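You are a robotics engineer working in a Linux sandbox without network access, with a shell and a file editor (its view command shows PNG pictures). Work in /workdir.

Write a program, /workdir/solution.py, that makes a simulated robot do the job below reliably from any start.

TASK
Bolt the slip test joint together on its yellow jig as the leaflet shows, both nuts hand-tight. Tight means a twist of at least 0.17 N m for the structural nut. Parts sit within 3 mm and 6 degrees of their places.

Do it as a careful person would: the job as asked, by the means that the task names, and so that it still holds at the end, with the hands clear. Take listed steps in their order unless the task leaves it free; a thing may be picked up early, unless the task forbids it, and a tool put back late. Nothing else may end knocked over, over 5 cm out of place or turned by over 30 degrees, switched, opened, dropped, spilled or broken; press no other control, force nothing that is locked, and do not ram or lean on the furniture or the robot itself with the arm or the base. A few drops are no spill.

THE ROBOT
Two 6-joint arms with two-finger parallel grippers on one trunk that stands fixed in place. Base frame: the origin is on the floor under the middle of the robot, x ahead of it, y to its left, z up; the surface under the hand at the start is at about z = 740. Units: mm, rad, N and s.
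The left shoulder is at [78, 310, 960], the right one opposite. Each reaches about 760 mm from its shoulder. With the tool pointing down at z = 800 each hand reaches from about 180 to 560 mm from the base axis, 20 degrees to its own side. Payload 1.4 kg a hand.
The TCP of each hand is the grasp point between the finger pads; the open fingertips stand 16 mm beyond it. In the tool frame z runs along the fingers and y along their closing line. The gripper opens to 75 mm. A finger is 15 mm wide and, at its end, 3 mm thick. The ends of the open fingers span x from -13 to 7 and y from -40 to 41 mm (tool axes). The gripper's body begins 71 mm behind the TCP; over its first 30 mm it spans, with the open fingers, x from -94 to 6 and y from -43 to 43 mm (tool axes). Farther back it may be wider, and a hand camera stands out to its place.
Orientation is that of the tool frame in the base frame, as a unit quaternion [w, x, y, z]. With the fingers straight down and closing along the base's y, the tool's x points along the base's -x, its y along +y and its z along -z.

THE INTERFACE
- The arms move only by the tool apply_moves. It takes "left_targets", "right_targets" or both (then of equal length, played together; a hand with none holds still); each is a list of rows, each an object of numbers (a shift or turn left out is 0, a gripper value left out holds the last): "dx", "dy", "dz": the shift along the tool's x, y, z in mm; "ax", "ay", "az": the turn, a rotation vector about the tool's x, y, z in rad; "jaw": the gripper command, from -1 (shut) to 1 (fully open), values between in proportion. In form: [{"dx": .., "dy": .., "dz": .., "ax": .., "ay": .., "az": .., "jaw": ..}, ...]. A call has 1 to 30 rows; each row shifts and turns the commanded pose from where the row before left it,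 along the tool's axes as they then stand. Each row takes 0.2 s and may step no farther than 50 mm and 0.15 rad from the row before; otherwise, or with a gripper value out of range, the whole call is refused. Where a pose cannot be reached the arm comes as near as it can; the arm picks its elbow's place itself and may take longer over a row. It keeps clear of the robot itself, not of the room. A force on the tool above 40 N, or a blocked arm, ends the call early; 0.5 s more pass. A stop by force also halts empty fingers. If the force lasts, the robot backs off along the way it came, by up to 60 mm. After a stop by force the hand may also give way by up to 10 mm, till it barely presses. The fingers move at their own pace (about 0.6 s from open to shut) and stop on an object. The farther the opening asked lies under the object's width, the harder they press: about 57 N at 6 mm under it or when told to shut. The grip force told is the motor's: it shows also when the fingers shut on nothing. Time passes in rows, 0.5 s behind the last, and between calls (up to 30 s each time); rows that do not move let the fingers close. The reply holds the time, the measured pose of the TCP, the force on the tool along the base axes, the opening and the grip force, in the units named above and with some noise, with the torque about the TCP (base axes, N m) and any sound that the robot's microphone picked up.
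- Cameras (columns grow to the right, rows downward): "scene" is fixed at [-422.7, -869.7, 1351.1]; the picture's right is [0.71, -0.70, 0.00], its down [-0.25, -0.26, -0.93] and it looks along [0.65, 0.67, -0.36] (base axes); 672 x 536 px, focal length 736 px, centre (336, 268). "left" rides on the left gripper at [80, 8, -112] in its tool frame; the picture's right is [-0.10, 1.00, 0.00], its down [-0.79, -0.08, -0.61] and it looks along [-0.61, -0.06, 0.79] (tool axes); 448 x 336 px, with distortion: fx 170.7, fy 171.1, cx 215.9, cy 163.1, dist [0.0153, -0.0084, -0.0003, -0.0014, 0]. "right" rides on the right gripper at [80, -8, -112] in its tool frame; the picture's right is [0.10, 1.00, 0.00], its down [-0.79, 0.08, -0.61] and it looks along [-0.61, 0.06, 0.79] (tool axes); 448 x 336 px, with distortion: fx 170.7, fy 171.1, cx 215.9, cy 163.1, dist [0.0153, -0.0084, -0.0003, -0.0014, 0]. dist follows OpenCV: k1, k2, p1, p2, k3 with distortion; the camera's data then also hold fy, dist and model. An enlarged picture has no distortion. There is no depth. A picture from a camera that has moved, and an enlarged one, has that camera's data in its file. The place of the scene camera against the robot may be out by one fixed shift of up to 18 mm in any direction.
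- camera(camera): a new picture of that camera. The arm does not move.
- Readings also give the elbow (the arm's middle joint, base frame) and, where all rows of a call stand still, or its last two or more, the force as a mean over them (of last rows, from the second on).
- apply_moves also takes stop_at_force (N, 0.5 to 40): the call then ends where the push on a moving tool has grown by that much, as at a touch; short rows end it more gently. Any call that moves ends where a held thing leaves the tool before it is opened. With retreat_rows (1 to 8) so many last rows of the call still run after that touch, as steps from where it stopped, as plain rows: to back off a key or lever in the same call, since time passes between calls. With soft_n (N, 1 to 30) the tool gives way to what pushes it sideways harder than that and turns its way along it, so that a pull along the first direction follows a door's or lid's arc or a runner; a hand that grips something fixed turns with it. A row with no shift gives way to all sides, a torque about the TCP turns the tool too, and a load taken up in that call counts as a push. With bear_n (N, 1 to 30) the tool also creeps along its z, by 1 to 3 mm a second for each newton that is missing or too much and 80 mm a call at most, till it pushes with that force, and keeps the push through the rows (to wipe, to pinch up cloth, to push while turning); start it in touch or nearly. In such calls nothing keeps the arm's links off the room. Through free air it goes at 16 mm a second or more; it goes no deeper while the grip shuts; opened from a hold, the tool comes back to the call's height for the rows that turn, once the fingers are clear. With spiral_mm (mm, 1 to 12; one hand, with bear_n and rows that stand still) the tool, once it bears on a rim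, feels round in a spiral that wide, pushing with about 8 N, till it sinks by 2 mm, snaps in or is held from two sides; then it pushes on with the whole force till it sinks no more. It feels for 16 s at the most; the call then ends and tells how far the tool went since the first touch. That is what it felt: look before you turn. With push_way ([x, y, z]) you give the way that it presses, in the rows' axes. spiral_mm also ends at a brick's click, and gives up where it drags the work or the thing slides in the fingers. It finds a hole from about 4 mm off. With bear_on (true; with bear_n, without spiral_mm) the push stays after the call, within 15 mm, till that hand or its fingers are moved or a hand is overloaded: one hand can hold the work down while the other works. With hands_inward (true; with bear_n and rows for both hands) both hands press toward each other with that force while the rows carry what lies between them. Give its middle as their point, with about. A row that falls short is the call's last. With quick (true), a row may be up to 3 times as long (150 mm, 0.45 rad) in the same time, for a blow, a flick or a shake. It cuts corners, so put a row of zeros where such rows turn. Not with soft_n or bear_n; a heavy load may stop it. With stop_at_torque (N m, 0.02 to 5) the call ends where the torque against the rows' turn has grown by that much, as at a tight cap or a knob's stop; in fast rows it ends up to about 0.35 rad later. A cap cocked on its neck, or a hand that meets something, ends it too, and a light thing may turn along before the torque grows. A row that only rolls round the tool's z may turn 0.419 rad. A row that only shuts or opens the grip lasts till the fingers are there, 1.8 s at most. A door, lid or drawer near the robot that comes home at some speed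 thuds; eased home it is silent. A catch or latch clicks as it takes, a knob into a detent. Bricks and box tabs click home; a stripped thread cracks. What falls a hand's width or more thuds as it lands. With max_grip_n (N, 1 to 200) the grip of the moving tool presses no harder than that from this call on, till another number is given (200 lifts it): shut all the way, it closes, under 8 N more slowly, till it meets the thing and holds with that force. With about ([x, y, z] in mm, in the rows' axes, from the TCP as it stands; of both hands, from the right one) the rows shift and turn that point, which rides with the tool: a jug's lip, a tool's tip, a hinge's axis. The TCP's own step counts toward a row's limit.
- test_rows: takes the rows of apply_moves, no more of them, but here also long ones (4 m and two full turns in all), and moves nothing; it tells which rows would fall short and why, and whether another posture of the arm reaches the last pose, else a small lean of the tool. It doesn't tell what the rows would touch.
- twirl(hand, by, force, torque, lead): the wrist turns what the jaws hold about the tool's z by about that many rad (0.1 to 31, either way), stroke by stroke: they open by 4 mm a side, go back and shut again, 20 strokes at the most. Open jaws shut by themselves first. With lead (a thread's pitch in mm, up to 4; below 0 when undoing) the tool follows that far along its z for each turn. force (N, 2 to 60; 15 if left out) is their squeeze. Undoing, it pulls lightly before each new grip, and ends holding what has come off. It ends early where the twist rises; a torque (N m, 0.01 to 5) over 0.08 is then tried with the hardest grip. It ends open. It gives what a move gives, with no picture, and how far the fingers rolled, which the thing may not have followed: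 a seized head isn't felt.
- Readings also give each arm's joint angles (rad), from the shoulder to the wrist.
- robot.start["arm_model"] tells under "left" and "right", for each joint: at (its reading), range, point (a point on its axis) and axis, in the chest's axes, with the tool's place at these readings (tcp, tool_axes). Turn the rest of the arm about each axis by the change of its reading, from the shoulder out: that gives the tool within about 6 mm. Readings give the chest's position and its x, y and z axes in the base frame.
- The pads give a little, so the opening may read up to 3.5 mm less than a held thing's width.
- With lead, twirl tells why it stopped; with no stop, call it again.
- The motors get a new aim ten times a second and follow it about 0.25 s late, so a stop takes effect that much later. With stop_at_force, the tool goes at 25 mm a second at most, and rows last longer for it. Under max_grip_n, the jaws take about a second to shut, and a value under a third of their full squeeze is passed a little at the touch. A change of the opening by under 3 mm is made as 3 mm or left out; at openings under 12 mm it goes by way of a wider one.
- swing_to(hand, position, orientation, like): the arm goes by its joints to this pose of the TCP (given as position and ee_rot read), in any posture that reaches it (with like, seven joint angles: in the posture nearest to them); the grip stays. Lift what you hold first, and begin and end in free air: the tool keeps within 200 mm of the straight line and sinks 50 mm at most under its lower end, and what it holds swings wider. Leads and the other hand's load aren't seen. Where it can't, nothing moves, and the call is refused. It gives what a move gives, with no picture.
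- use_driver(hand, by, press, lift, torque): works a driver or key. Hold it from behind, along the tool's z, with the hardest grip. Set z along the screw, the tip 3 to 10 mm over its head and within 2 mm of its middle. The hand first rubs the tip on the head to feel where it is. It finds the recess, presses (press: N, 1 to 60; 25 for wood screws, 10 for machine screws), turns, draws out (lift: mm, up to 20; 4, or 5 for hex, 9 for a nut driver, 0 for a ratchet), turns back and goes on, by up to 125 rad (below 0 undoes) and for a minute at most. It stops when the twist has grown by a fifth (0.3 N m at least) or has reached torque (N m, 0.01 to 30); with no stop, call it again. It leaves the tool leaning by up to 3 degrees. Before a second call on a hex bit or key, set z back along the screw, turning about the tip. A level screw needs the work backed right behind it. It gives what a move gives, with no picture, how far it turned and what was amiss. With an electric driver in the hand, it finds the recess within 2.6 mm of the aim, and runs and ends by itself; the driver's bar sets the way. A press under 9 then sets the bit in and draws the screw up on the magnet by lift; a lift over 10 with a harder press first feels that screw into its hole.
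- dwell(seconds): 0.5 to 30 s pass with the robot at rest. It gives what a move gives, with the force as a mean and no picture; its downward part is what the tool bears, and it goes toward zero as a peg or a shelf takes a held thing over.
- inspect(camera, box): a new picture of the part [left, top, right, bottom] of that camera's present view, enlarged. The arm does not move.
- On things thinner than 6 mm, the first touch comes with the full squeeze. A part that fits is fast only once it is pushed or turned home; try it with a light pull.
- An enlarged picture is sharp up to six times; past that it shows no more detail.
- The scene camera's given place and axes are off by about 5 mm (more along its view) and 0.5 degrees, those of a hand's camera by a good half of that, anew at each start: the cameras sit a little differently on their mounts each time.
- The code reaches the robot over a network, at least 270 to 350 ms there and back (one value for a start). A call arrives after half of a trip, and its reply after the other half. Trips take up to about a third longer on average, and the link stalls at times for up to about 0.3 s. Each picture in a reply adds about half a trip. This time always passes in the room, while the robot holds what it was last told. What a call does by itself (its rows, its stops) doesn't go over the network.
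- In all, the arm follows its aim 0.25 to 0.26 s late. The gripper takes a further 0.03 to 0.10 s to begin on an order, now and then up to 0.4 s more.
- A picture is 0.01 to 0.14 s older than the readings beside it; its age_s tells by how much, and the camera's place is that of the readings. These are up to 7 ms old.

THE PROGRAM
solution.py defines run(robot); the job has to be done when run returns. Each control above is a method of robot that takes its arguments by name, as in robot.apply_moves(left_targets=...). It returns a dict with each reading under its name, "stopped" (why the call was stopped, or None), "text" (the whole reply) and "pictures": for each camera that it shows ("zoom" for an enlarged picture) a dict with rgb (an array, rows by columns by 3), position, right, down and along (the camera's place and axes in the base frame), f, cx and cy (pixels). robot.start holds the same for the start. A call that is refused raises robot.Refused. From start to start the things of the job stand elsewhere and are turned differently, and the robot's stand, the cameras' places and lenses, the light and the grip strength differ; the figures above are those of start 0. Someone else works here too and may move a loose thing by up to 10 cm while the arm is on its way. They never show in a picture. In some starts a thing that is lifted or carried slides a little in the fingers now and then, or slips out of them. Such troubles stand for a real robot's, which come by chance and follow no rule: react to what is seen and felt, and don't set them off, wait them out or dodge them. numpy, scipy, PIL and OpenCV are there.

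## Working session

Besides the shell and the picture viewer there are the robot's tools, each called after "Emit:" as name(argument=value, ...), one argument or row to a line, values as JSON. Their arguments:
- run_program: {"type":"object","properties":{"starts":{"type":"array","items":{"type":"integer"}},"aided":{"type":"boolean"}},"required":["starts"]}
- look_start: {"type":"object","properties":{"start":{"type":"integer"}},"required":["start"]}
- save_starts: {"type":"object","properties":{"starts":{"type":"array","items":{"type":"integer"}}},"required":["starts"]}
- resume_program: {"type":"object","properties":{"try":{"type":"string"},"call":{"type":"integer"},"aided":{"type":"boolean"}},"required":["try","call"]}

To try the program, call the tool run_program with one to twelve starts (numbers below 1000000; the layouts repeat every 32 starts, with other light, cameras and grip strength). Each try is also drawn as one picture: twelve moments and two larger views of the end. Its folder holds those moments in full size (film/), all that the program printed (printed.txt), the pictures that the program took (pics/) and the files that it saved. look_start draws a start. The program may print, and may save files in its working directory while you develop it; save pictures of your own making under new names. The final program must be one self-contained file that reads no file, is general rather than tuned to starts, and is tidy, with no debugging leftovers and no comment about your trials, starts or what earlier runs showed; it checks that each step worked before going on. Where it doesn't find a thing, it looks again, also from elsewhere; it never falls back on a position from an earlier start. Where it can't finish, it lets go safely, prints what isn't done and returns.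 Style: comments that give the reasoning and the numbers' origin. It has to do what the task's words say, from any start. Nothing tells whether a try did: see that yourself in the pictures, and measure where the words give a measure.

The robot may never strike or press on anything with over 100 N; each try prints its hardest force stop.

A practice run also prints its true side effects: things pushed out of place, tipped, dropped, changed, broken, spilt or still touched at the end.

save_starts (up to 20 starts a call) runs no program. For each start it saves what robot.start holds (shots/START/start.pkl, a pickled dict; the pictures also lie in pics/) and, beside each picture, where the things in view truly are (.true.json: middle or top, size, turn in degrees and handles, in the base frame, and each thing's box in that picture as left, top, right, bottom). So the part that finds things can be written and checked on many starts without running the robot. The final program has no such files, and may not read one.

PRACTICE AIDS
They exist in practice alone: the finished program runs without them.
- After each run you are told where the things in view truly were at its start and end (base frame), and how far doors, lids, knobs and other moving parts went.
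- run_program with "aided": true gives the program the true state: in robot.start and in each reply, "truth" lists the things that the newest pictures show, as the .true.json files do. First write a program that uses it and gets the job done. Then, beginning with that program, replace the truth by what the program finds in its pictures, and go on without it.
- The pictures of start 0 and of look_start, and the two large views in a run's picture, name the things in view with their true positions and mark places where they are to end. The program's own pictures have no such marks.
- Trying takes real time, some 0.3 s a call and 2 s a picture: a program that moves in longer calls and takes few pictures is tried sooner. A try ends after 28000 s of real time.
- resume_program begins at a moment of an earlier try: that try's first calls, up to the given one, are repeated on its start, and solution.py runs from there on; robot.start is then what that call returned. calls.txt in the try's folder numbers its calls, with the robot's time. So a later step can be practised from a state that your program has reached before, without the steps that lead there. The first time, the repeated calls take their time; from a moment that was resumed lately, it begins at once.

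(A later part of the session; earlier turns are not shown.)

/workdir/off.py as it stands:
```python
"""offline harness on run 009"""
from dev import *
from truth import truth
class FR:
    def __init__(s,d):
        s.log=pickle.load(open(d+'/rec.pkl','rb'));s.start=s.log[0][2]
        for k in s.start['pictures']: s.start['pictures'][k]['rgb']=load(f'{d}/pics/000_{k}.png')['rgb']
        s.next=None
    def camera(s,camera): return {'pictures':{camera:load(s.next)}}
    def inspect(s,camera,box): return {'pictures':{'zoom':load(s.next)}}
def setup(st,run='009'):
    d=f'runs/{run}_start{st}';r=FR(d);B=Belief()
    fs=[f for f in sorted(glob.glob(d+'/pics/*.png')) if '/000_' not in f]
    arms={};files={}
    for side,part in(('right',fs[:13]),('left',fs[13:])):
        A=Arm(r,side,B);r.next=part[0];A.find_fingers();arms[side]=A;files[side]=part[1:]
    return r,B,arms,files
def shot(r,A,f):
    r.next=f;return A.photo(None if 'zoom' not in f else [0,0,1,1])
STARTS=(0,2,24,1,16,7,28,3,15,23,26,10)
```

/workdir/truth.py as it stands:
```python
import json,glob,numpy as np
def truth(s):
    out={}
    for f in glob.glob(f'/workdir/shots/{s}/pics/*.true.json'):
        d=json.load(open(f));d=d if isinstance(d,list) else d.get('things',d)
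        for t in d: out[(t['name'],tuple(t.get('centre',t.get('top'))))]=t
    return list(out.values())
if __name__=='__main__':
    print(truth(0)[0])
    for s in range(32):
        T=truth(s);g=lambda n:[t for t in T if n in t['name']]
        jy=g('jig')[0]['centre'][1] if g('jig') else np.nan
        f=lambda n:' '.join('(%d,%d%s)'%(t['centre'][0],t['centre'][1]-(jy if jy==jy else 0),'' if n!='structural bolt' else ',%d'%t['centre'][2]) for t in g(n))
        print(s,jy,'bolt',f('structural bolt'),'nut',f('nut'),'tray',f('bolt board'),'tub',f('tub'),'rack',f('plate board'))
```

```bash
cd /workdir && ls && wc -l src/*.py && cat t30.py && cat m2.sh && cat ev.sh
```

```text
__pycache__
build.py
cal.py
dev.py
ed.py
err.pkl
ev.sh
fing.pkl
lib0.py
m2.sh
meas.py
mock.py
mont.py
off.py
pics
rec.py
runs
shots
solution.py
src
src_v1
src_v2
src_v3
src_v4
start0
t1.py
t10.py
t11.py
t12.py
t2.py
t20.py
t21.py
t22.py
t23.py
t24.py
t25.py
t26.py
t27.py
t28.py
t29.py
t3.py
t30.py
t31.py
t32.py
t33.py
t34.py
t35.py
t36.py
t37.py
t4.py
t40.py
t41.py
t42.py
t43.py
t44.py
t45.py
t46.py
t5.py
t50.py
t51.py
t52.py
t53.py
t6.py
t60.py
t61.py
t62.py
t63.py
t64.py
t65.py
t7.py
t8.py
t9.py
tail_drop.py
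tail_survey.py
truth.py
v
x_survey.py
   249 src/a_geom.py
   129 src/b_parts.py
   243 src/c_vision.py
    90 src/d_kin.py
    77 src/e_belief.py
   263 src/f_arm.py
   303 src/g_scene.py
   253 src/h_plan.py
   295 src/i_work.py
   362 src/j_job.py
  2264 total
from off import *
from truth import truth
KN={'structural bolt':BOLT,'structural nut':NUT,'hardened washer':WASHER,'cover plate':COVER,'pull plate':PULL,'bolt board':TRAY,'plate board':RACK}
LEAF={0:36,2:38,24:14,3:-37,15:-15,23:-5,1:0,16:21,7:16,28:0,26:-17,10:-22}
SEATS=[(BOLT,30,15,0),(BOLT,-30,15,0),(WASHER,30,25,0),(WASHER,-30,25,0),(COVER,0,29,0),(PULL,62,35,np.pi),(PULL,-62,35,0),(COVER,0,45,0),(WASHER,30,51,0),(WASHER,-30,51,0),(NUT,30,55,0),(NUT,-30,55,0)]
r=FR('runs/009_start0')
def build(st):
    B=Belief();arms=[Arm(r,s,B) for s in('right','left')];S=Scene(B);TR=truth(st);d=spread(1,1,1,1,1,1)
    W=[t['centre'] for t in TR if 'washer' in t['name']];jy=min((-100,-50,0,50,100),key=lambda y:abs(y-255-np.mean([w[1]-35 for w in W])))
    J=S.add(JIG,pose([550,jy,740]),d);S.add(TUB,pose([605,jy-488,740]),d);S.add(LEAFLET,pose([725,jy+LEAF.get(st,0),740]),d)
    pulls=sorted([t['centre'][0] for t in TR if t['name']=='pull plate'])
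    for t in TR:
        k=KN.get(t['name'])
        if not k: continue
        yaw=(t['yaw']+90)*DEG;p=[*t['centre'][:2],t['foot_top_z'][0]]
        if k is BOLT and t['centre'][2]<755: T=pose([p[0]-4.7,p[1],740],0)@LYING
        elif k is PULL: T=pose(p,wrap(yaw,np.pi)+(np.pi if p[0]<630 else 0))
        else: T=pose(p,yaw)
        S.add(k,T,d)
    if not S.loose(TRAY): S.add(TRAY,pose([np.mean([w[0] for w in W])+55,np.mean([w[1] for w in W])-35,740]),d)
    if not S.loose(RACK): C=[t for t in TR if 'plate' in t['name']];S.add(RACK,pose([*np.mean([t['centre'][:2] for t in C],0),740],wrap((C[0]['yaw']+90)*DEG,np.pi)),d)
    return arms,S,J,d
def ht(T): return '%d/%d'%(np.degrees(np.arctan2(-T[0,1],T[1,1])),-np.degrees(np.arcsin(T[2,0])))
if __name__=='__main__':
  for st in map(int,sys.argv[1:]):
    arms,S,J,d=build(st);line=f'{st}:';t0=time.time()
    for kind,y,z,yaw in SEATS:
        seat=J.pose@pose([0,y,z],yaw)
        for leg in range(3):
            if not S.loose(kind): line+=' (none)';break
            G=Ground(S.things);m=Planner(arms,G,kind,seat,J).first_move(S.loose(kind))
            if kind is PULL and (m is None or m.cost>7):
                p=S.loose(kind)[0];c,a,T=hook(arms,G,p);line+=f' hook(was {m.cost if m else 99:.1f}) c{c:.1f} {ht(p.pose@T)} m{a.margin(p.pose@T):.2f}';p.put(shifted(p.pose,[-85,0,0]),d);continue
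            if m is None: line+=f' **{kind.name} NO PLAN {[p.middle.round() for p in S.loose(kind)]}**';break
            if m.cost>4.5 or m.stop is not None or leg: line+=f' {kind.name[:4]}{m.part.middle[0]:.0f}{m.arm.side[0].upper()} c{m.cost:.1f} {ht(m.tool)} m{m.arm.margin(m.tool):.2f}'+(f' sk{(m.skew/DEG).round()}' if m.skew.any() else '')+(' >mat' if m.stop is not None else ';')
            if m.stop is None: m.part.put(seat,d,J);break
            m.part.put(m.stop,d)
    print(line,f'[{time.time()-t0:.0f}s]',flush=True)
for s in "$@"; do V=1 python mock.py $s 2>&1 | grep "SETBACK\|UNREACH\|Error\|File\|done\|gave up\|only\|stop$\|slide\|put aside" | cut -c1-150 | uniq | head -12; done
# ev.sh RUN_START [from] [to]: the main events of a try
grep "SETBACK\|DROPPED\| new \|CHECKPOINT\|put aside\|slide \[\|stop$\|NOT SEEN\|tumbled\|again?" runs/$1/dbg.txt | grep -v "SETBACK dropped" | awk -v a=${2:-26} -v b=${3:-9999} '$1>=a && $1<=b {$2="";print}' | sed 's/\.[0-9]*,/,/g; s/\.[0-9]*\]/]/; s/CHECKPOINT/CK/; s/SETBACK/!/' | cut -c1-90 | uniq -f1 | tr '\n' ';'; echo
```

```bash
cd /workdir && cat src/h_plan.py && free -m && nproc
```

```text
# ---------------------------------------------------------------------------
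# Choosing grasps. Most places are too far for a hand that points straight down,
# so every heading and tilt is weighed by its reach and by the room round it.
# ---------------------------------------------------------------------------

LEAST_MARGIN = 0.01  # rad
TILTS = np.r_[-30:30:10, 30:45:5, 45:67:3] * DEG
ROUND = np.arange(0, 360, 10) * DEG
ENDWISE = (np.pi / 2, -np.pi / 2)
CAMERA = np.array([80.0, 0.0, -112.0])
PAD = np.array([(x, 0, z) for x in np.linspace(-7.5, 6.5, 15) for z in np.linspace(-10, 16, 27)])


def hand_points(opening):
    """Points on the fingertips, on the rest of the fingers, and on the hand with its camera and wrist."""
    def fingers(levels, count):
        rings = [[np.interp(-z, -FINGER[:, 0], finger_rings(opening, side)[:, k, axis]) for axis in range(3)]
                 for side in (1, -1) for z in levels for k in range(4)]
        rings = np.reshape(rings, (-1, 4, 3))
        return np.linspace(rings[:, :2], rings[:, [3, 2]], count).reshape(-1, 3)

    def grid(xs, ys, zs):
        return np.array([(x, y, z) for x in xs for y in ys for z in zs], float)

    camera = grid((-13, 13), (-21, 0, 21), (-13, 0, 13)) @ about(1, -38 * DEG).T + [86, 0, -120]
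    return (fingers((16, 12, 8, 3, -3), 3), fingers((-11, -20, -30, -42, -56, -71), 5),
            np.vstack([grid(range(-94, 7, 20), (-43, -21, 0, 21, 43), (-71, -101)), camera,
                       grid((10, 30, 50), (-10, 10), (-120, -135)),
                       grid((-84, -44, -4), (-40, 0, 40), (-165, -205))]))


class Grip:
    """Ways to hold a part across one of its widths: tool poses in the part's frame, each with a cost.

    The hand may come askew by some pairs of a turn and a lean (degrees): the fingers
    then line the part up as they close.
    """

    def __init__(self, kind, width, opening, ways, turns=(), leans=()):
        self.width, self.opening = width, opening
        self.skews = np.array([(a, b) for a in (0, *turns, *np.negative(turns))
                               for b in (0, *leans, *np.negative(leans))]) * DEG
        # Only the pads may touch the part.
        shut, fingers, edges = np.vstack(hand_points(width)), fingers_shape(width), kind.shape.edges[::3, :3]
        ways = [(T, cost) for T, cost in ways if not kind.shape.contains(apply(T, shut), 0.5).any()
                and not (kind is BOLT and fingers.contains(apply(inverse(T), edges)).any())]
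        self.tools = np.array([T for T, _ in ways])
        self.costs = np.array([cost for _, cost in ways])


def rim_way(heading, tilt, thickness, corner, cost=0.0, along=0.0):
    """The pads' middle on the sides of a flat part, with their lowest corner at a height over its underside.

    It costs more as the camera nears the plane of the part's top, since it then can't tell how the part leans.
    """
    R = hand_turn(heading, tilt)
    pad = PAD @ R.T
    height = corner - pad[:, 2].min()
    touch = pad[np.abs(pad[:, 2] + height - thickness / 2) <= thickness / 2].mean(0)
    T = pose([-touch[0], along - touch[1], height], R)
    return T, cost + (14 / max(apply(T, CAMERA)[2] - thickness, 4)) ** 3


def axis_grasp(heading, tilt, height, depth):
    """A point of the pads, so deep beyond the TCP, on a bolt's axis."""
    return pose([0, 0, height], hand_turn(heading, tilt)) @ pose([0, 0, -depth])


def plate_grips(kind, thickness, corners):
    """With the fingers wide, so that they may come askew, or else narrow for a plate that lies close to another."""
    def ways(extra):
        return [rim_way(heading, tilt, thickness, corner, extra + cost + (along / 22) ** 2, along)
                for heading in ENDWISE for tilt in TILTS for along in (0, 15, -15, 30, -30) for corner, cost in corners]

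    return [Grip(kind, 50, 74, ways(0), (7, 14, 21)), Grip(kind, 50, 59, ways(2), (6,))]


def lying_ways(heights, depth=11.5):
    return [(axis_grasp(heading, tilt * DEG, height, depth), 0) for heading in ENDWISE
            for tilt in range(-180, 180, 4) for height in heights]


# The hand's height is good to about 2 mm, so thin parts are taken with the pads' corner below them
# where there is room. The shallower grasps serve on a flat surface, or at the end of the arm's reach.
NUT_GRIP = Grip(NUT, 24, 44, [rim_way(heading, tilt, 13, 3) for heading in ROUND[::6] for tilt in TILTS[:-2]], (8, 16, 24))
GRIPS = {
    WASHER: [Grip(WASHER, 30, 50, [rim_way(heading, tilt, 4, corner, cost) for heading in ROUND
                                   for tilt in TILTS[:-4] for corner, cost in ((-3.5, 0), (0, 3))])],
    NUT: [NUT_GRIP],
    COVER: plate_grips(COVER, 6, ((-3, 0), (0.5, 2))),
    PULL: plate_grips(PULL, 10, ((-1, 0), (1.5, 0.5))),
    BOLT: [Grip(BOLT, 16, 32, [(axis_grasp(heading, tilt, height, depth), cost) for heading in ROUND for tilt in TILTS
                               for height, depth, cost in ((32, 4, 0), (43, 6, 0.4), (50, 10, 2), (52, 13, 5))], (4,))],
}
LYING_GRIPS = {
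    BOLT: [Grip(BOLT, 16, 32, lying_ways((24, 34, 44)), (10, 20), (10,)),
           Grip(BOLT, 27.7, 42, lying_ways((5,)), (10, 20), (10, 20))],
    NUT: [Grip(NUT, 27.7, 44, lying_ways((6.5,), 9), (10, 20), (10,))],
}
# From how high over its seat a part may be let go, where the fingers have no room lower down.
DROPS = {WASHER: 6, NUT: 0, COVER: 5, PULL: 3, BOLT: 3}


def grips_at(kind, T):
    return LYING_GRIPS.get(kind, GRIPS[kind]) if T[2, 2] < 0.5 else GRIPS[kind]


def hover(tools):
    """Where the hand takes its first look at a grasp: above it and, if tilted, a little short of it."""
    return poses(tools[..., :3, 3] + 60 * UP - tools[..., :3, 2] * [35, 35, 0], tools[..., :3, :3])


def room(ground, tools, opening, spare=0):
    """How far (mm) the hand could sink from each of some poses, with so much to spare at its sides."""
    least = np.full(len(tools), np.inf)
    for points, reach, gap in zip(hand_points(opening), (2, 4, 6), (0, 3, 4)):
        world = np.float32(points) @ np.float32(tools[:, :3, :3]).transpose(0, 2, 1) + np.float32(tools[:, None, :3, 3])
        least = np.minimum(least, (world[..., 2] - ground.under(world, reach + spare)).min(1) - gap)
    return least


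def strain(arm, ground, tools, opening, rise=0.0):
    """The cost of some tool poses that may be raised by so much; endless where they can't be had."""
    cost = np.full(len(tools), np.inf)
    index = np.flatnonzero((np.abs(tools[:, 2, 1]) < 0.4) & (tools[:, 2, 2] < -0.35))
    margin = np.minimum(arm.margin(tools[index]), arm.margin(hover(tools[index])))
    index, margin = index[margin > LEAST_MARGIN], margin[margin > LEAST_MARGIN]
    # The surfaces' heights are known to a millimetre, and a fingertip may brush them.
    lack = -room(ground, tools[index], opening) - 1
    index, margin, lack = index[lack <= rise], margin[lack <= rise], lack[lack <= rise]
    cramped = room(ground, tools[index], opening, 4) < -np.maximum(lack, 0) - 2
    # Beyond 40 degrees or so the camera sees flat parts too nearly edge on.
    cost[index] = (0.3 / margin) ** 2 + cramped + ((tilt_of(tools[index]) - 20 * DEG) / (35 * DEG)) ** 2
    return cost


def skewed(tools, skew):
    """Tool poses turned about the upright, and leant sideways, at the fingertips."""
    tips = tools[..., :3, 3] + 11 * tools[..., :3, 2]
    R = about(2, skew[0]) @ rotation(skew[1] * unit(np.cross(tools[..., :3, 1], UP) + 1e-9)) @ tools[..., :3, :3]
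    return poses(tips - 11 * R[..., 2], R)


def taking(arm, ground, grip, part):
    """For each way to hold a part, the cost of taking it where it is, and the skew that this needs."""
    tools = part.pose @ grip.tools
    costs = np.array([strain(arm, ground, skewed(tools, skew), grip.opening) + skew @ skew / (15 * DEG) ** 2
                      for skew in grip.skews])
    for failed in part.failed:
        # What has failed once is likely to fail again, and so is all that is much like it.
        apart = np.linalg.norm((tools - failed) * [3, 3, 3, 1 / 12], axis=(1, 2))
        costs += 3 * np.exp(-apart ** 2)
    return costs.min(0) + grip.costs, grip.skews[costs.argmin(0)]


def stroking(arm, ground, tools, axis):
    """The cost and the angle of the best clockwise stroke, of up to half a turn, from each of some tool poses."""
    angles = np.arange(0, 181, 15) * DEG
    costs = np.maximum.accumulate([strain(arm, ground, turned(tools, -angle, axis), NUT_GRIP.opening) for angle in angles])
    costs, angles = costs[2:] + 8 / angles[2:, None], angles[2:]
    return costs.min(0), angles[costs.argmin(0)]


def leaving(arm, ground, kind, T, grasps, width):
    """For some ways to hold a part, the cost of leaving it at a pose, and the turn about its axis for that."""
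    turns = poses(np.zeros(3), about(2, ROUND if kind is NUT else ROUND[::36 // kind.alike]))
    costs = np.array([strain(arm, ground, T @ turn @ grasps, NUT_GRIP.opening if kind is NUT else width + 10, DROPS[kind])
                      for turn in turns])
    if kind is NUT:
        # It has to be turned by a flat before it is let go.
        costs = np.max([np.roll(costs, step, 0) for step in range(7)], 0)
    return costs.min(0), turns[costs.argmin(0)]


class Move:
    """One arm takes a part in one way, for its seat or else for a stop on the mat."""

    def __init__(self, cost, part, arm, grip, way, skew, stop=None):
        self.cost, self.part, self.arm, self.grip, self.skew, self.stop = cost, part, arm, grip, skew, stop
        self.grasp = grip.tools[way]

    @property
    def tool(self):
        return skewed(self.part.pose @ self.grasp, self.skew)


class Planner:
    """Ways to get a part of some kind to a seat, at once or by way of a stop on the mat."""

    def __init__(self, arms, ground, kind, seat, jig):
        self.arms, self.ground, self.kind, self.seat, self.jig = arms, ground, kind, seat, jig
        self.fitting = cache(self.fitting)

    def fitting(self, arm, grip):
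        """For each way to hold the part, the cost of fitting it. That takes a steadier hand than picking it up."""
        cost = 1.5 * leaving(arm, self.ground, self.kind, self.seat, grip.tools, grip.width)[0]
        # A bolt that is held far from the side swings in the fingers as its head meets the pocket's rim.
        return cost + (self.kind is BOLT) * np.interp(tilt_of(grip.tools), (48 * DEG, 58 * DEG), (0, 6))

    def stops(self):
        """Poses on the mat in front of the jig at which the part would lie free, each with the cost from there on."""
        kind, ground = self.kind, self.ground
        patch = np.mgrid[-70:71:10, -70:71:10, :1].reshape(3, -1).T
        places = [place for place in apply(self.jig.pose, [(x, y, 2) for x in (-210, -150) for y in (-80, 0, 80)])
                  if ground.under(place + patch, 6).max() < TABLE + 4]
        for place, stance in ((place, stance) for place in places for stance in kind.stances):
            stops, rests = [pose(place, yaw) @ stance for yaw in ROUND[::6]], []
            for stop in stops[:max(6 // kind.alike, 1) if stance[2, 2] > 0.5 else 6]:
                costs = [strain(arm, ground, stop @ grip.tools, grip.opening) + grip.costs + self.fitting(arm, grip)
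                         for arm in self.arms for grip in grips_at(kind, stop)]
                # A stop from which the seat can't be reached still beats leaving the part where it is.
                rests.append(min(200, *map(np.min, costs)))
            yield from zip(stops, cycle(rests))

    def first_move(self, parts):
        """The first move of the easiest way for any of some parts, or None."""
        first = {(part, arm, grip): taking(arm, self.ground, grip, part)
                 for part in parts for arm in self.arms for grip in grips_at(self.kind, part.pose)}
        first = {key: value for key, value in first.items() if np.isfinite(value[0]).any()}

        def moves(onward, stop=None):
            for (part, arm, grip), (cost, skews) in first.items():
                total = cost + onward(arm, grip)
                way = total.argmin()
                yield Move(total[way], part, arm, grip, way, skews[way], stop)

        options = list(moves(self.fitting))
        if options and min(move.cost for move in options) > 6:
            for stop, rest in self.stops():
                options += moves(lambda arm, grip: 2.6 + rest + strain(arm, self.ground, stop @ grip.tools, grip.width + 10),
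                                 stop)
        return min((move for move in options if np.isfinite(move.cost)), key=lambda move: move.cost, default=None)


HOOK_OPENING = 40.0  # both fingers then fit between the rack's rails


def hook(arms, ground, part):
    """For a plate out of easy reach: a cost, an arm, and a tool pose (in the plate's frame) behind its far side."""
    away = 0.0 if part.pose[0, 0] > 0 else np.pi
    top = part.kind.corners[:, 2].max()
    tools = []
    for tilt in TILTS[TILTS > 0]:
        R = hand_turn(0, tilt)
        for corner in (-2, 1):
            # The finger's sloping front edge passes the plate's upper edge by 5 mm.
            place = np.array([30 + (top - corner) * np.tan(tilt), 0, corner]) - R @ [6.5, 0, 16]
            tools.append(pose(turn=away) @ pose(place, R))
    tools = np.array(tools)
    costs = np.array([strain(arm, ground, part.pose @ tools, HOOK_OPENING) for arm in arms])
    which, way = np.unravel_index(costs.argmin(), costs.shape)
    return costs.min(), arms[which], tools[way]
               total        used        free      shared  buff/cache   available
Mem:            3984         241        3824          13          85        3743
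Swap:              0           0           0
2
```

```bash
cd /workdir && (OMP_NUM_THREADS=1 OPENBLAS_NUM_THREADS=1 nohup sh -c 'for s in 0 2 24 1 16 5 27 3 4 6 7 8 9 10 11 12; do python t30.py $s; done' > /tmp/p1.txt 2>&1 &) ; (OMP_NUM_THREADS=1 OPENBLAS_NUM_THREADS=1 nohup sh -c 'for s in 13 14 15 17 18 19 20 21 22 23 25 26 28 29 30 31; do python t30.py $s; done' > /tmp/p2.txt 2>&1 &) ; cat src/i_work.py
```

```text
# ---------------------------------------------------------------------------
# Moving about, looking for things, and carrying them.
# ---------------------------------------------------------------------------

NEEDED = {BOLT: 2, WASHER: 4, COVER: 2, PULL: 2, NUT: 2}
# The upper half of a hand camera's picture, which the fingers leave free, in three enlargements.
TILES = ((116, 1, 316, 151), (18, 1, 218, 151), (214, 1, 414, 151))


class Setback(Exception):
    """A step didn't work out, and the job goes on from a new look at things."""


class Worker:
    def __init__(self, robot):
        belief = Belief()
        self.scene = Scene(belief)
        self.arms = self.right, self.left = [Arm(robot, side, belief) for side in ("right", "left")]
        self.out = None  # the arm that is over the table; the other one waits aside
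        self.checked = []
        self.jig = self.last_seen = None

    def ground(self, but=None):
        ground = Ground([thing for thing in self.scene.things if thing is not but])
        if self.jig:
            # Beyond the plates' rack, other people's things may lie about.
            ground.fence(rectangle(1100, 500, 550, self.jig.pose[1, 3] + 465 + 250), TABLE + 70)
        return ground

    # -- moving about ---------------------------------------------------------------------------

    def travel(self, arm, goal, opening=None):
        """Goes by the joints, on the lowest arch that clears everything."""
        if self.out not in (None, arm):
            self.park()
        self.out = arm
        ground = self.ground()
        share = np.linspace(0, 1, 40)[:, None]
        start, end = (arm.chain.joints(T)[0] for T in (arm.pose, goal))
        direct = arm.chain.forward(start + share * (end - start))[0]
        inward = unit((arm.chain.base - direct[:, :3, 3]) * [1, 1, 0])
        ends = [np.linalg.norm(direct[:, :3, 3] - direct[k, :3, 3], axis=1) for k in (0, -1)]
        options = []
        for up, back in ((0, 0), (20, 10), (45, 25), (40, 70), (80, 50), (120, 90)):
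            path = poses(direct[:, :3, 3] + np.sin(np.pi * share) ** 0.6 * (up * UP + back * inward), direct[:, :3, :3])
            free = room(ground, path, max(arm.opening, opening or 0), 6)
            if arm.held:
                load = apply(arm.in_hand, arm.held.corners) @ path[:, :3, :3].transpose(0, 2, 1) + path[:, None, :3, 3]
                free = np.minimum(free, (load[..., 2] - ground.under(load, 14)).min(1))
            # Near its ends the way can't be roomier than they are.
            wanted = np.minimum(22, np.minimum(free[0] + 0.2 * ends[0], free[-1] + 0.2 * ends[1]) - 4)
            margin = arm.margin(path)
            options.append((max((wanted - free).max(), 0) + 100 * (margin.min() < min(0.1, *margin[[0, -1]]) - 0.02), path))
        dbg(" travel", arm.side, goal[:3, 3], [round(float(o[0])) for o in options])  #dbg
        arm.follow(min(options, key=lambda option: option[0])[1], opening=opening)
        arm.trim()

    def rise(self, arm):
        """Straight up till what is held is off any bolt, and then back a little."""
        start, ground = arm.pose, self.ground()
        free, height = room(ground, start[None], arm.opening, 6)[0], 18
        if arm.held:
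            load = apply(start @ arm.in_hand, np.r_[arm.held.corners, arm.held.spots])
            free = min(free, load[:, 2].min() - ground.under(load, 10).max())
            height = max(height, 6 - free)
        if free > 45:
            return
        try:
            arm.glide(shifted(start, height * UP), shifted(hover(start), max(height - 50, 0) * UP), pace=0.45)
            arm.trim()
        except OutOfReach:
            pass

    def steer(self, arm, goal, heights, look, tolerance):
        """Comes down to goal(height) for one height after another, with a look at each.

        Joints that turn back stick and slip. So a miss is made up for on the next step down,
        and at the last height by a small hop.
        """
        for height in heights:
            arm.glide(goal(height), pace=0.6 if height > 12 else 0.35)
            look()
            dbg("  at", float(height), "miss", deg6(arm.miss(goal(height))), "lead", deg6(arm.lead), "F", arm.force)  #dbg
            # On the first step the arm's sag is not yet made up for.
            if arm.miss(goal(height))[2] < (-12 if height == heights[0] else -7):
                raise Setback("the hand came down on something")
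            arm.trim()
        for _ in range(2):
            if size_of(arm.miss(goal(height))) > tolerance:
                arm.glide(goal(height + 7), goal(height), pace=0.25)
                look()
                dbg("  hop", float(height), "miss", deg6(arm.miss(goal(height))), "lead", deg6(arm.lead), "F", arm.force)  #dbg
                arm.trim(0.5)

    def park(self):
        arm = self.out
        if arm:
            self.travel(arm, pose([270, np.sign(arm.chain.base[1]) * 450, 1000], DOWN), FULLY_OPEN)
            self.out = None

    # -- looking --------------------------------------------------------------------------------

    def take_bearings(self, arm):
        """A whole picture of the fixtures tells how the hand truly stands in this posture."""
        view = arm.photo()
        for fixture in self.scene.fixtures():
            if fixture.kind not in (TUB, LEAFLET) and self.scene.measure(arm, view, fixture, 120) is False:
                self.scene.find_again(arm, view, fixture)
        return view

    def overlook(self, x, y, arm=None):
        """Takes a hand to where its camera has a place on the table in the upper half of its picture."""
        arm = arm or (self.right if y < 0 else self.left)
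        out, tilt = (np.interp(x, (300, 490, 700), values) for values in ((290, 400, 470), (-8, 13, 35)))
        self.travel(arm, pose([out, y, 950], hand_turn(0, tilt * DEG)), FULLY_OPEN)
        if arm not in self.checked and arm.find_fingers():
            self.checked.append(arm)
            dbg("fingers", (arm.mount - arm.stated_mount)[:3, 3])  #dbg
        return arm, self.take_bearings(arm)

    def missing(self):
        return [kind for kind, count in NEEDED.items() if self.scene.count(kind) < count]

    def scan(self, arm, kinds, fallen=False):
        """Looks for missing parts that lie flat and then, if one may have fallen, for such as lean on something."""
        def look_in(view, fallen):
            self.scene.discover(arm, view, [kind for kind in kinds if kind in self.missing()], area, fallen=fallen)

        area = (240, 825, self.jig.pose[1, 3] - 520, self.jig.pose[1, 3] + 480)  # as far as the hands can take things
        views = []
        for box in TILES:
            if set(kinds) & set(self.missing()):
                views.append(arm.photo(box))
                for fixture in self.scene.fixtures():
                    if fixture.kind in (JIG, TRAY):
                        self.scene.measure(arm, views[-1], fixture, 150)
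                look_in(views[-1], False)
        for view in views if fallen else ():
            look_in(view, True)

    def find_fixtures(self, kinds, areas, places, arm=None):
        """Looks for some fixtures from the first place, and from the others till the first of them is found."""
        for x, y in places:
            looking, view = self.overlook(x, y, arm)
            for kind in kinds:
                if not self.scene.loose(kind):
                    self.scene.discover(looking, view, [kind], areas[kind], SQUARE)
            if self.scene.loose(kinds[0]):
                break

    def survey(self):
        """The jig is in the middle, bolts, washers and nuts are to its right, and the plates to its left."""
        self.find_fixtures([JIG], {JIG: (370, 730, -270, 270)}, ((490, -100), (490, 100), (650, -100), (650, 100)))
        if not self.scene.loose(JIG):
            raise Setback("the jig is not to be seen")
        self.jig = self.scene.loose(JIG)[0]
        place = self.jig.pose[:2, 3]
        areas = {kind: round_about(place + offset, 135)
                 for kind, offset in ((TRAY, (0, -260)), (TUB, (50, -490)), (RACK, (0, 270)), (LEAFLET, (180, 0)))}
        for x, y, arm, fixtures, kinds in (
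                (490, -260, self.right, (TRAY, TUB), (BOLT, WASHER, NUT)),
                (700, -260, self.right, (TRAY, TUB), (BOLT, WASHER, NUT)),
                (700, -30, self.right, (LEAFLET,), (BOLT, WASHER, NUT)),
                (490, 260, self.left, (RACK,), (COVER, PULL, BOLT)),
                (700, 260, self.left, (RACK, LEAFLET), (COVER, PULL, BOLT))):
            places = [(x + dx, place[1] + y + dy) for dx, dy in ((0, 0), (-90, 70), (90, -70))]
            self.find_fixtures(fixtures, areas, places, arm)
            self.scan(arm, kinds)
        for kind in self.missing():
            self.search(kind)

    def search(self, kind, near=None):
        """Looks for missing parts of a kind from one place after another, beginning near a given one."""
        for other, count in NEEDED.items():
            # Where there are too many of a sort, one of them was mistaken.
            for part in self.scene.loose(other) if self.scene.count(other) > count else ():
                self.scene.remove(part)
        middle = self.jig.pose[1, 3]
        if near is None:
            near = self.jig.pose[:3, 3] + [0, 260 if kind in (COVER, PULL) else -260, 0]
        places = [(x, middle + y) for y in (-330, -170, 0, 170, 330) for x in (330, 560, 720)]
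        for x, y in [near[:2]] + sorted(places, key=lambda place: np.linalg.norm(place - near[:2])):
            if kind in self.missing():
                self.scan(self.overlook(x, float(np.clip(y, -480, 480)))[0], NEEDED, fallen=True)

    def sight(self, arm, part):
        """A close look at one loose part, and if need be a wider one."""
        if self.scene.measure(arm, arm.close_up(part.corners, 9), part):
            return
        part.loosen(spread(6, 6, 2, 1, 1, 8))
        if not self.scene.measure(arm, arm.close_up(part.corners, 22), part):
            self.last_seen = part.middle
            self.scene.forget(part)
            raise Setback(f"a {part.kind.name} isn't where it was")

    # -- carrying -------------------------------------------------------------------------------

    def close_in(self, arm, part, tool, opening):
        """Brings the open hand to a pose at a part, which is given as a function of where that is seen."""
        kind, planned = part.kind, part.corners

        def look():
            self.sight(arm, part)
            if part.kind is not kind or np.abs(part.corners - planned).max() > 10:
                raise Setback(f"the {part.kind.name} lies otherwise than thought")

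        self.travel(arm, hover(tool()), opening)
        self.take_bearings(arm)
        look()
        self.steer(arm, lambda height: shifted(tool(), height * UP), (16, 0), look, 1.7)

    def take(self, move):
        arm, part, grip = move.arm, move.part, move.grip
        dbg("take", part.kind.name, part.middle, arm.side, "cost", float(move.cost), "ht", ht(move.tool), "skew", move.skew / DEG, "stop" if move.stop is not None else "")  #dbg
        self.close_in(arm, part, lambda: move.tool, grip.opening)
        arm.set_opening(0)
        miss = arm.miss(move.tool)
        dbg("  shut", arm.opening, deg6(miss))  #dbg
        # The pads give, so that a width reads up to 3.5 mm short.
        if not grip.width - 5 < arm.opening < grip.width + 1.5:
            part.loosen(spread(4, 4, 0.5, 0.5, 0.5, 8))
            part.failed.append(part.pose @ move.grasp)
            raise Setback(f"the fingers didn't close on the {part.kind.name}")
        # The fingers centre the part along their closing line only.
        in_hand = shifted(inverse(move.grasp), miss[:3] @ arm.pose[:3, :3] * [1, 0, 1])
        arm.held, arm.in_hand, arm.width = part.kind, in_hand, grip.width
        self.scene.remove(part)
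        self.rise(arm)
        self.watch(arm)

    def watch(self, arm, things=()):
        """A close look at the held part, and at the things that it is to go on. Tells which of these showed."""
        points = [apply(arm.pose @ arm.in_hand, arm.held.corners)] + [t.corners for t in things if t.kind.mass]
        if things and len(points) == 1:
            points.append(apply(self.jig.pose, upright(rectangle(50, 110), 15, 25)))
        for border in (8, 35):
            if arm.has_slipped():
                raise Setback("the part has slipped out of the fingers")
            view = arm.close_up(np.vstack(points), border)
            if arm.find_held(view, [thing.body for thing in self.scene.things]):
                break
            dbg("  HELD NOT SEEN")  #dbg
        return [self.scene.measure(arm, view, thing, 40) for thing in things]

    def let_go(self, arm):
        arm.set_opening(min(arm.opening + 14, FULLY_OPEN))
        arm.held = None
        self.rise(arm)

    def set_down(self, arm, stop):
        """Puts the held part on the mat, to be taken anew."""
        kind = arm.held

        def goal(height):
            return shifted(stop @ inverse(arm.in_hand), height * UP)

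        self.travel(arm, hover(goal(0)))
        self.take_bearings(arm)
        self.steer(arm, goal, (10,), lambda: self.watch(arm), 4)
        arm.glide(goal(max(-2, -room(self.ground(), goal(0)[None], arm.width + 10)[0])), pace=0.2)
        self.let_go(arm)
        self.sight(arm, self.scene.add(kind, stop, spread(3, 3, 0.7, 0.3, 0.3, 5)))

    def put_aside(self, arm, planner):
        """Sets the held part down where it is easily taken anew, or else right under the hand."""
        ground, T = planner.ground, arm.pose @ arm.in_hand
        load = apply(T, arm.held.corners)
        options = [(1e6, shifted(T, (ground.under(load).max() - load[:, 2].min()) * UP))]
        for stop, rest in planner.stops():
            # Where the fingers have no room lower down, it may fall the last 8 mm onto the mat.
            options.append((rest + strain(arm, ground, (stop @ inverse(arm.in_hand))[None], arm.width + 10, 8)[0], stop))
        dbg("put aside", float(min(o[0] for o in options)))  #dbg
        self.set_down(arm, min(options, key=lambda option: option[0])[1])

    def slide_nearer(self, part):
        """Hooks the fingers behind a plate, and draws it toward the robot as far as the way is free."""
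        cost, arm, tool = hook(self.arms, self.ground(), part)
        toward = -part.pose[:3, 0] * np.sign(part.pose[0, 0])
        others = self.ground(part)
        near_side = apply(part.pose, np.mgrid[:1, -60:61:5, :1].reshape(3, -1).T) + 25 * toward
        ways = np.arange(0, 151, 5)
        blocked = others.under(near_side + ways[:, None, None] * toward, 2).max(1) > part.pose[2, 3] + 2
        way = min(ways[blocked], default=150) - 25  # a finger has to fit in front of it
        dbg("slide", part.middle, "cost", float(cost), ht(part.pose @ tool), way)  #dbg
        if not np.isfinite(cost) or way < 30:
            return False
        self.close_in(arm, part, lambda: part.pose @ tool, HOOK_OPENING)
        end = shifted(part.pose @ tool, (way + 5) * toward)
        part.put(shifted(part.pose, way * toward), spread(7, 4, 0.5, 0.3, 0.3, 4))
        arm.glide(end, pace=0.25)
        dbg("  slid miss", deg6(arm.miss(end)), "F", arm.force)  #dbg
        arm.glide(shifted(end, 18 * UP - 6 * toward), hover(end), pace=0.45)
        self.sight(arm, part)
        return True
```

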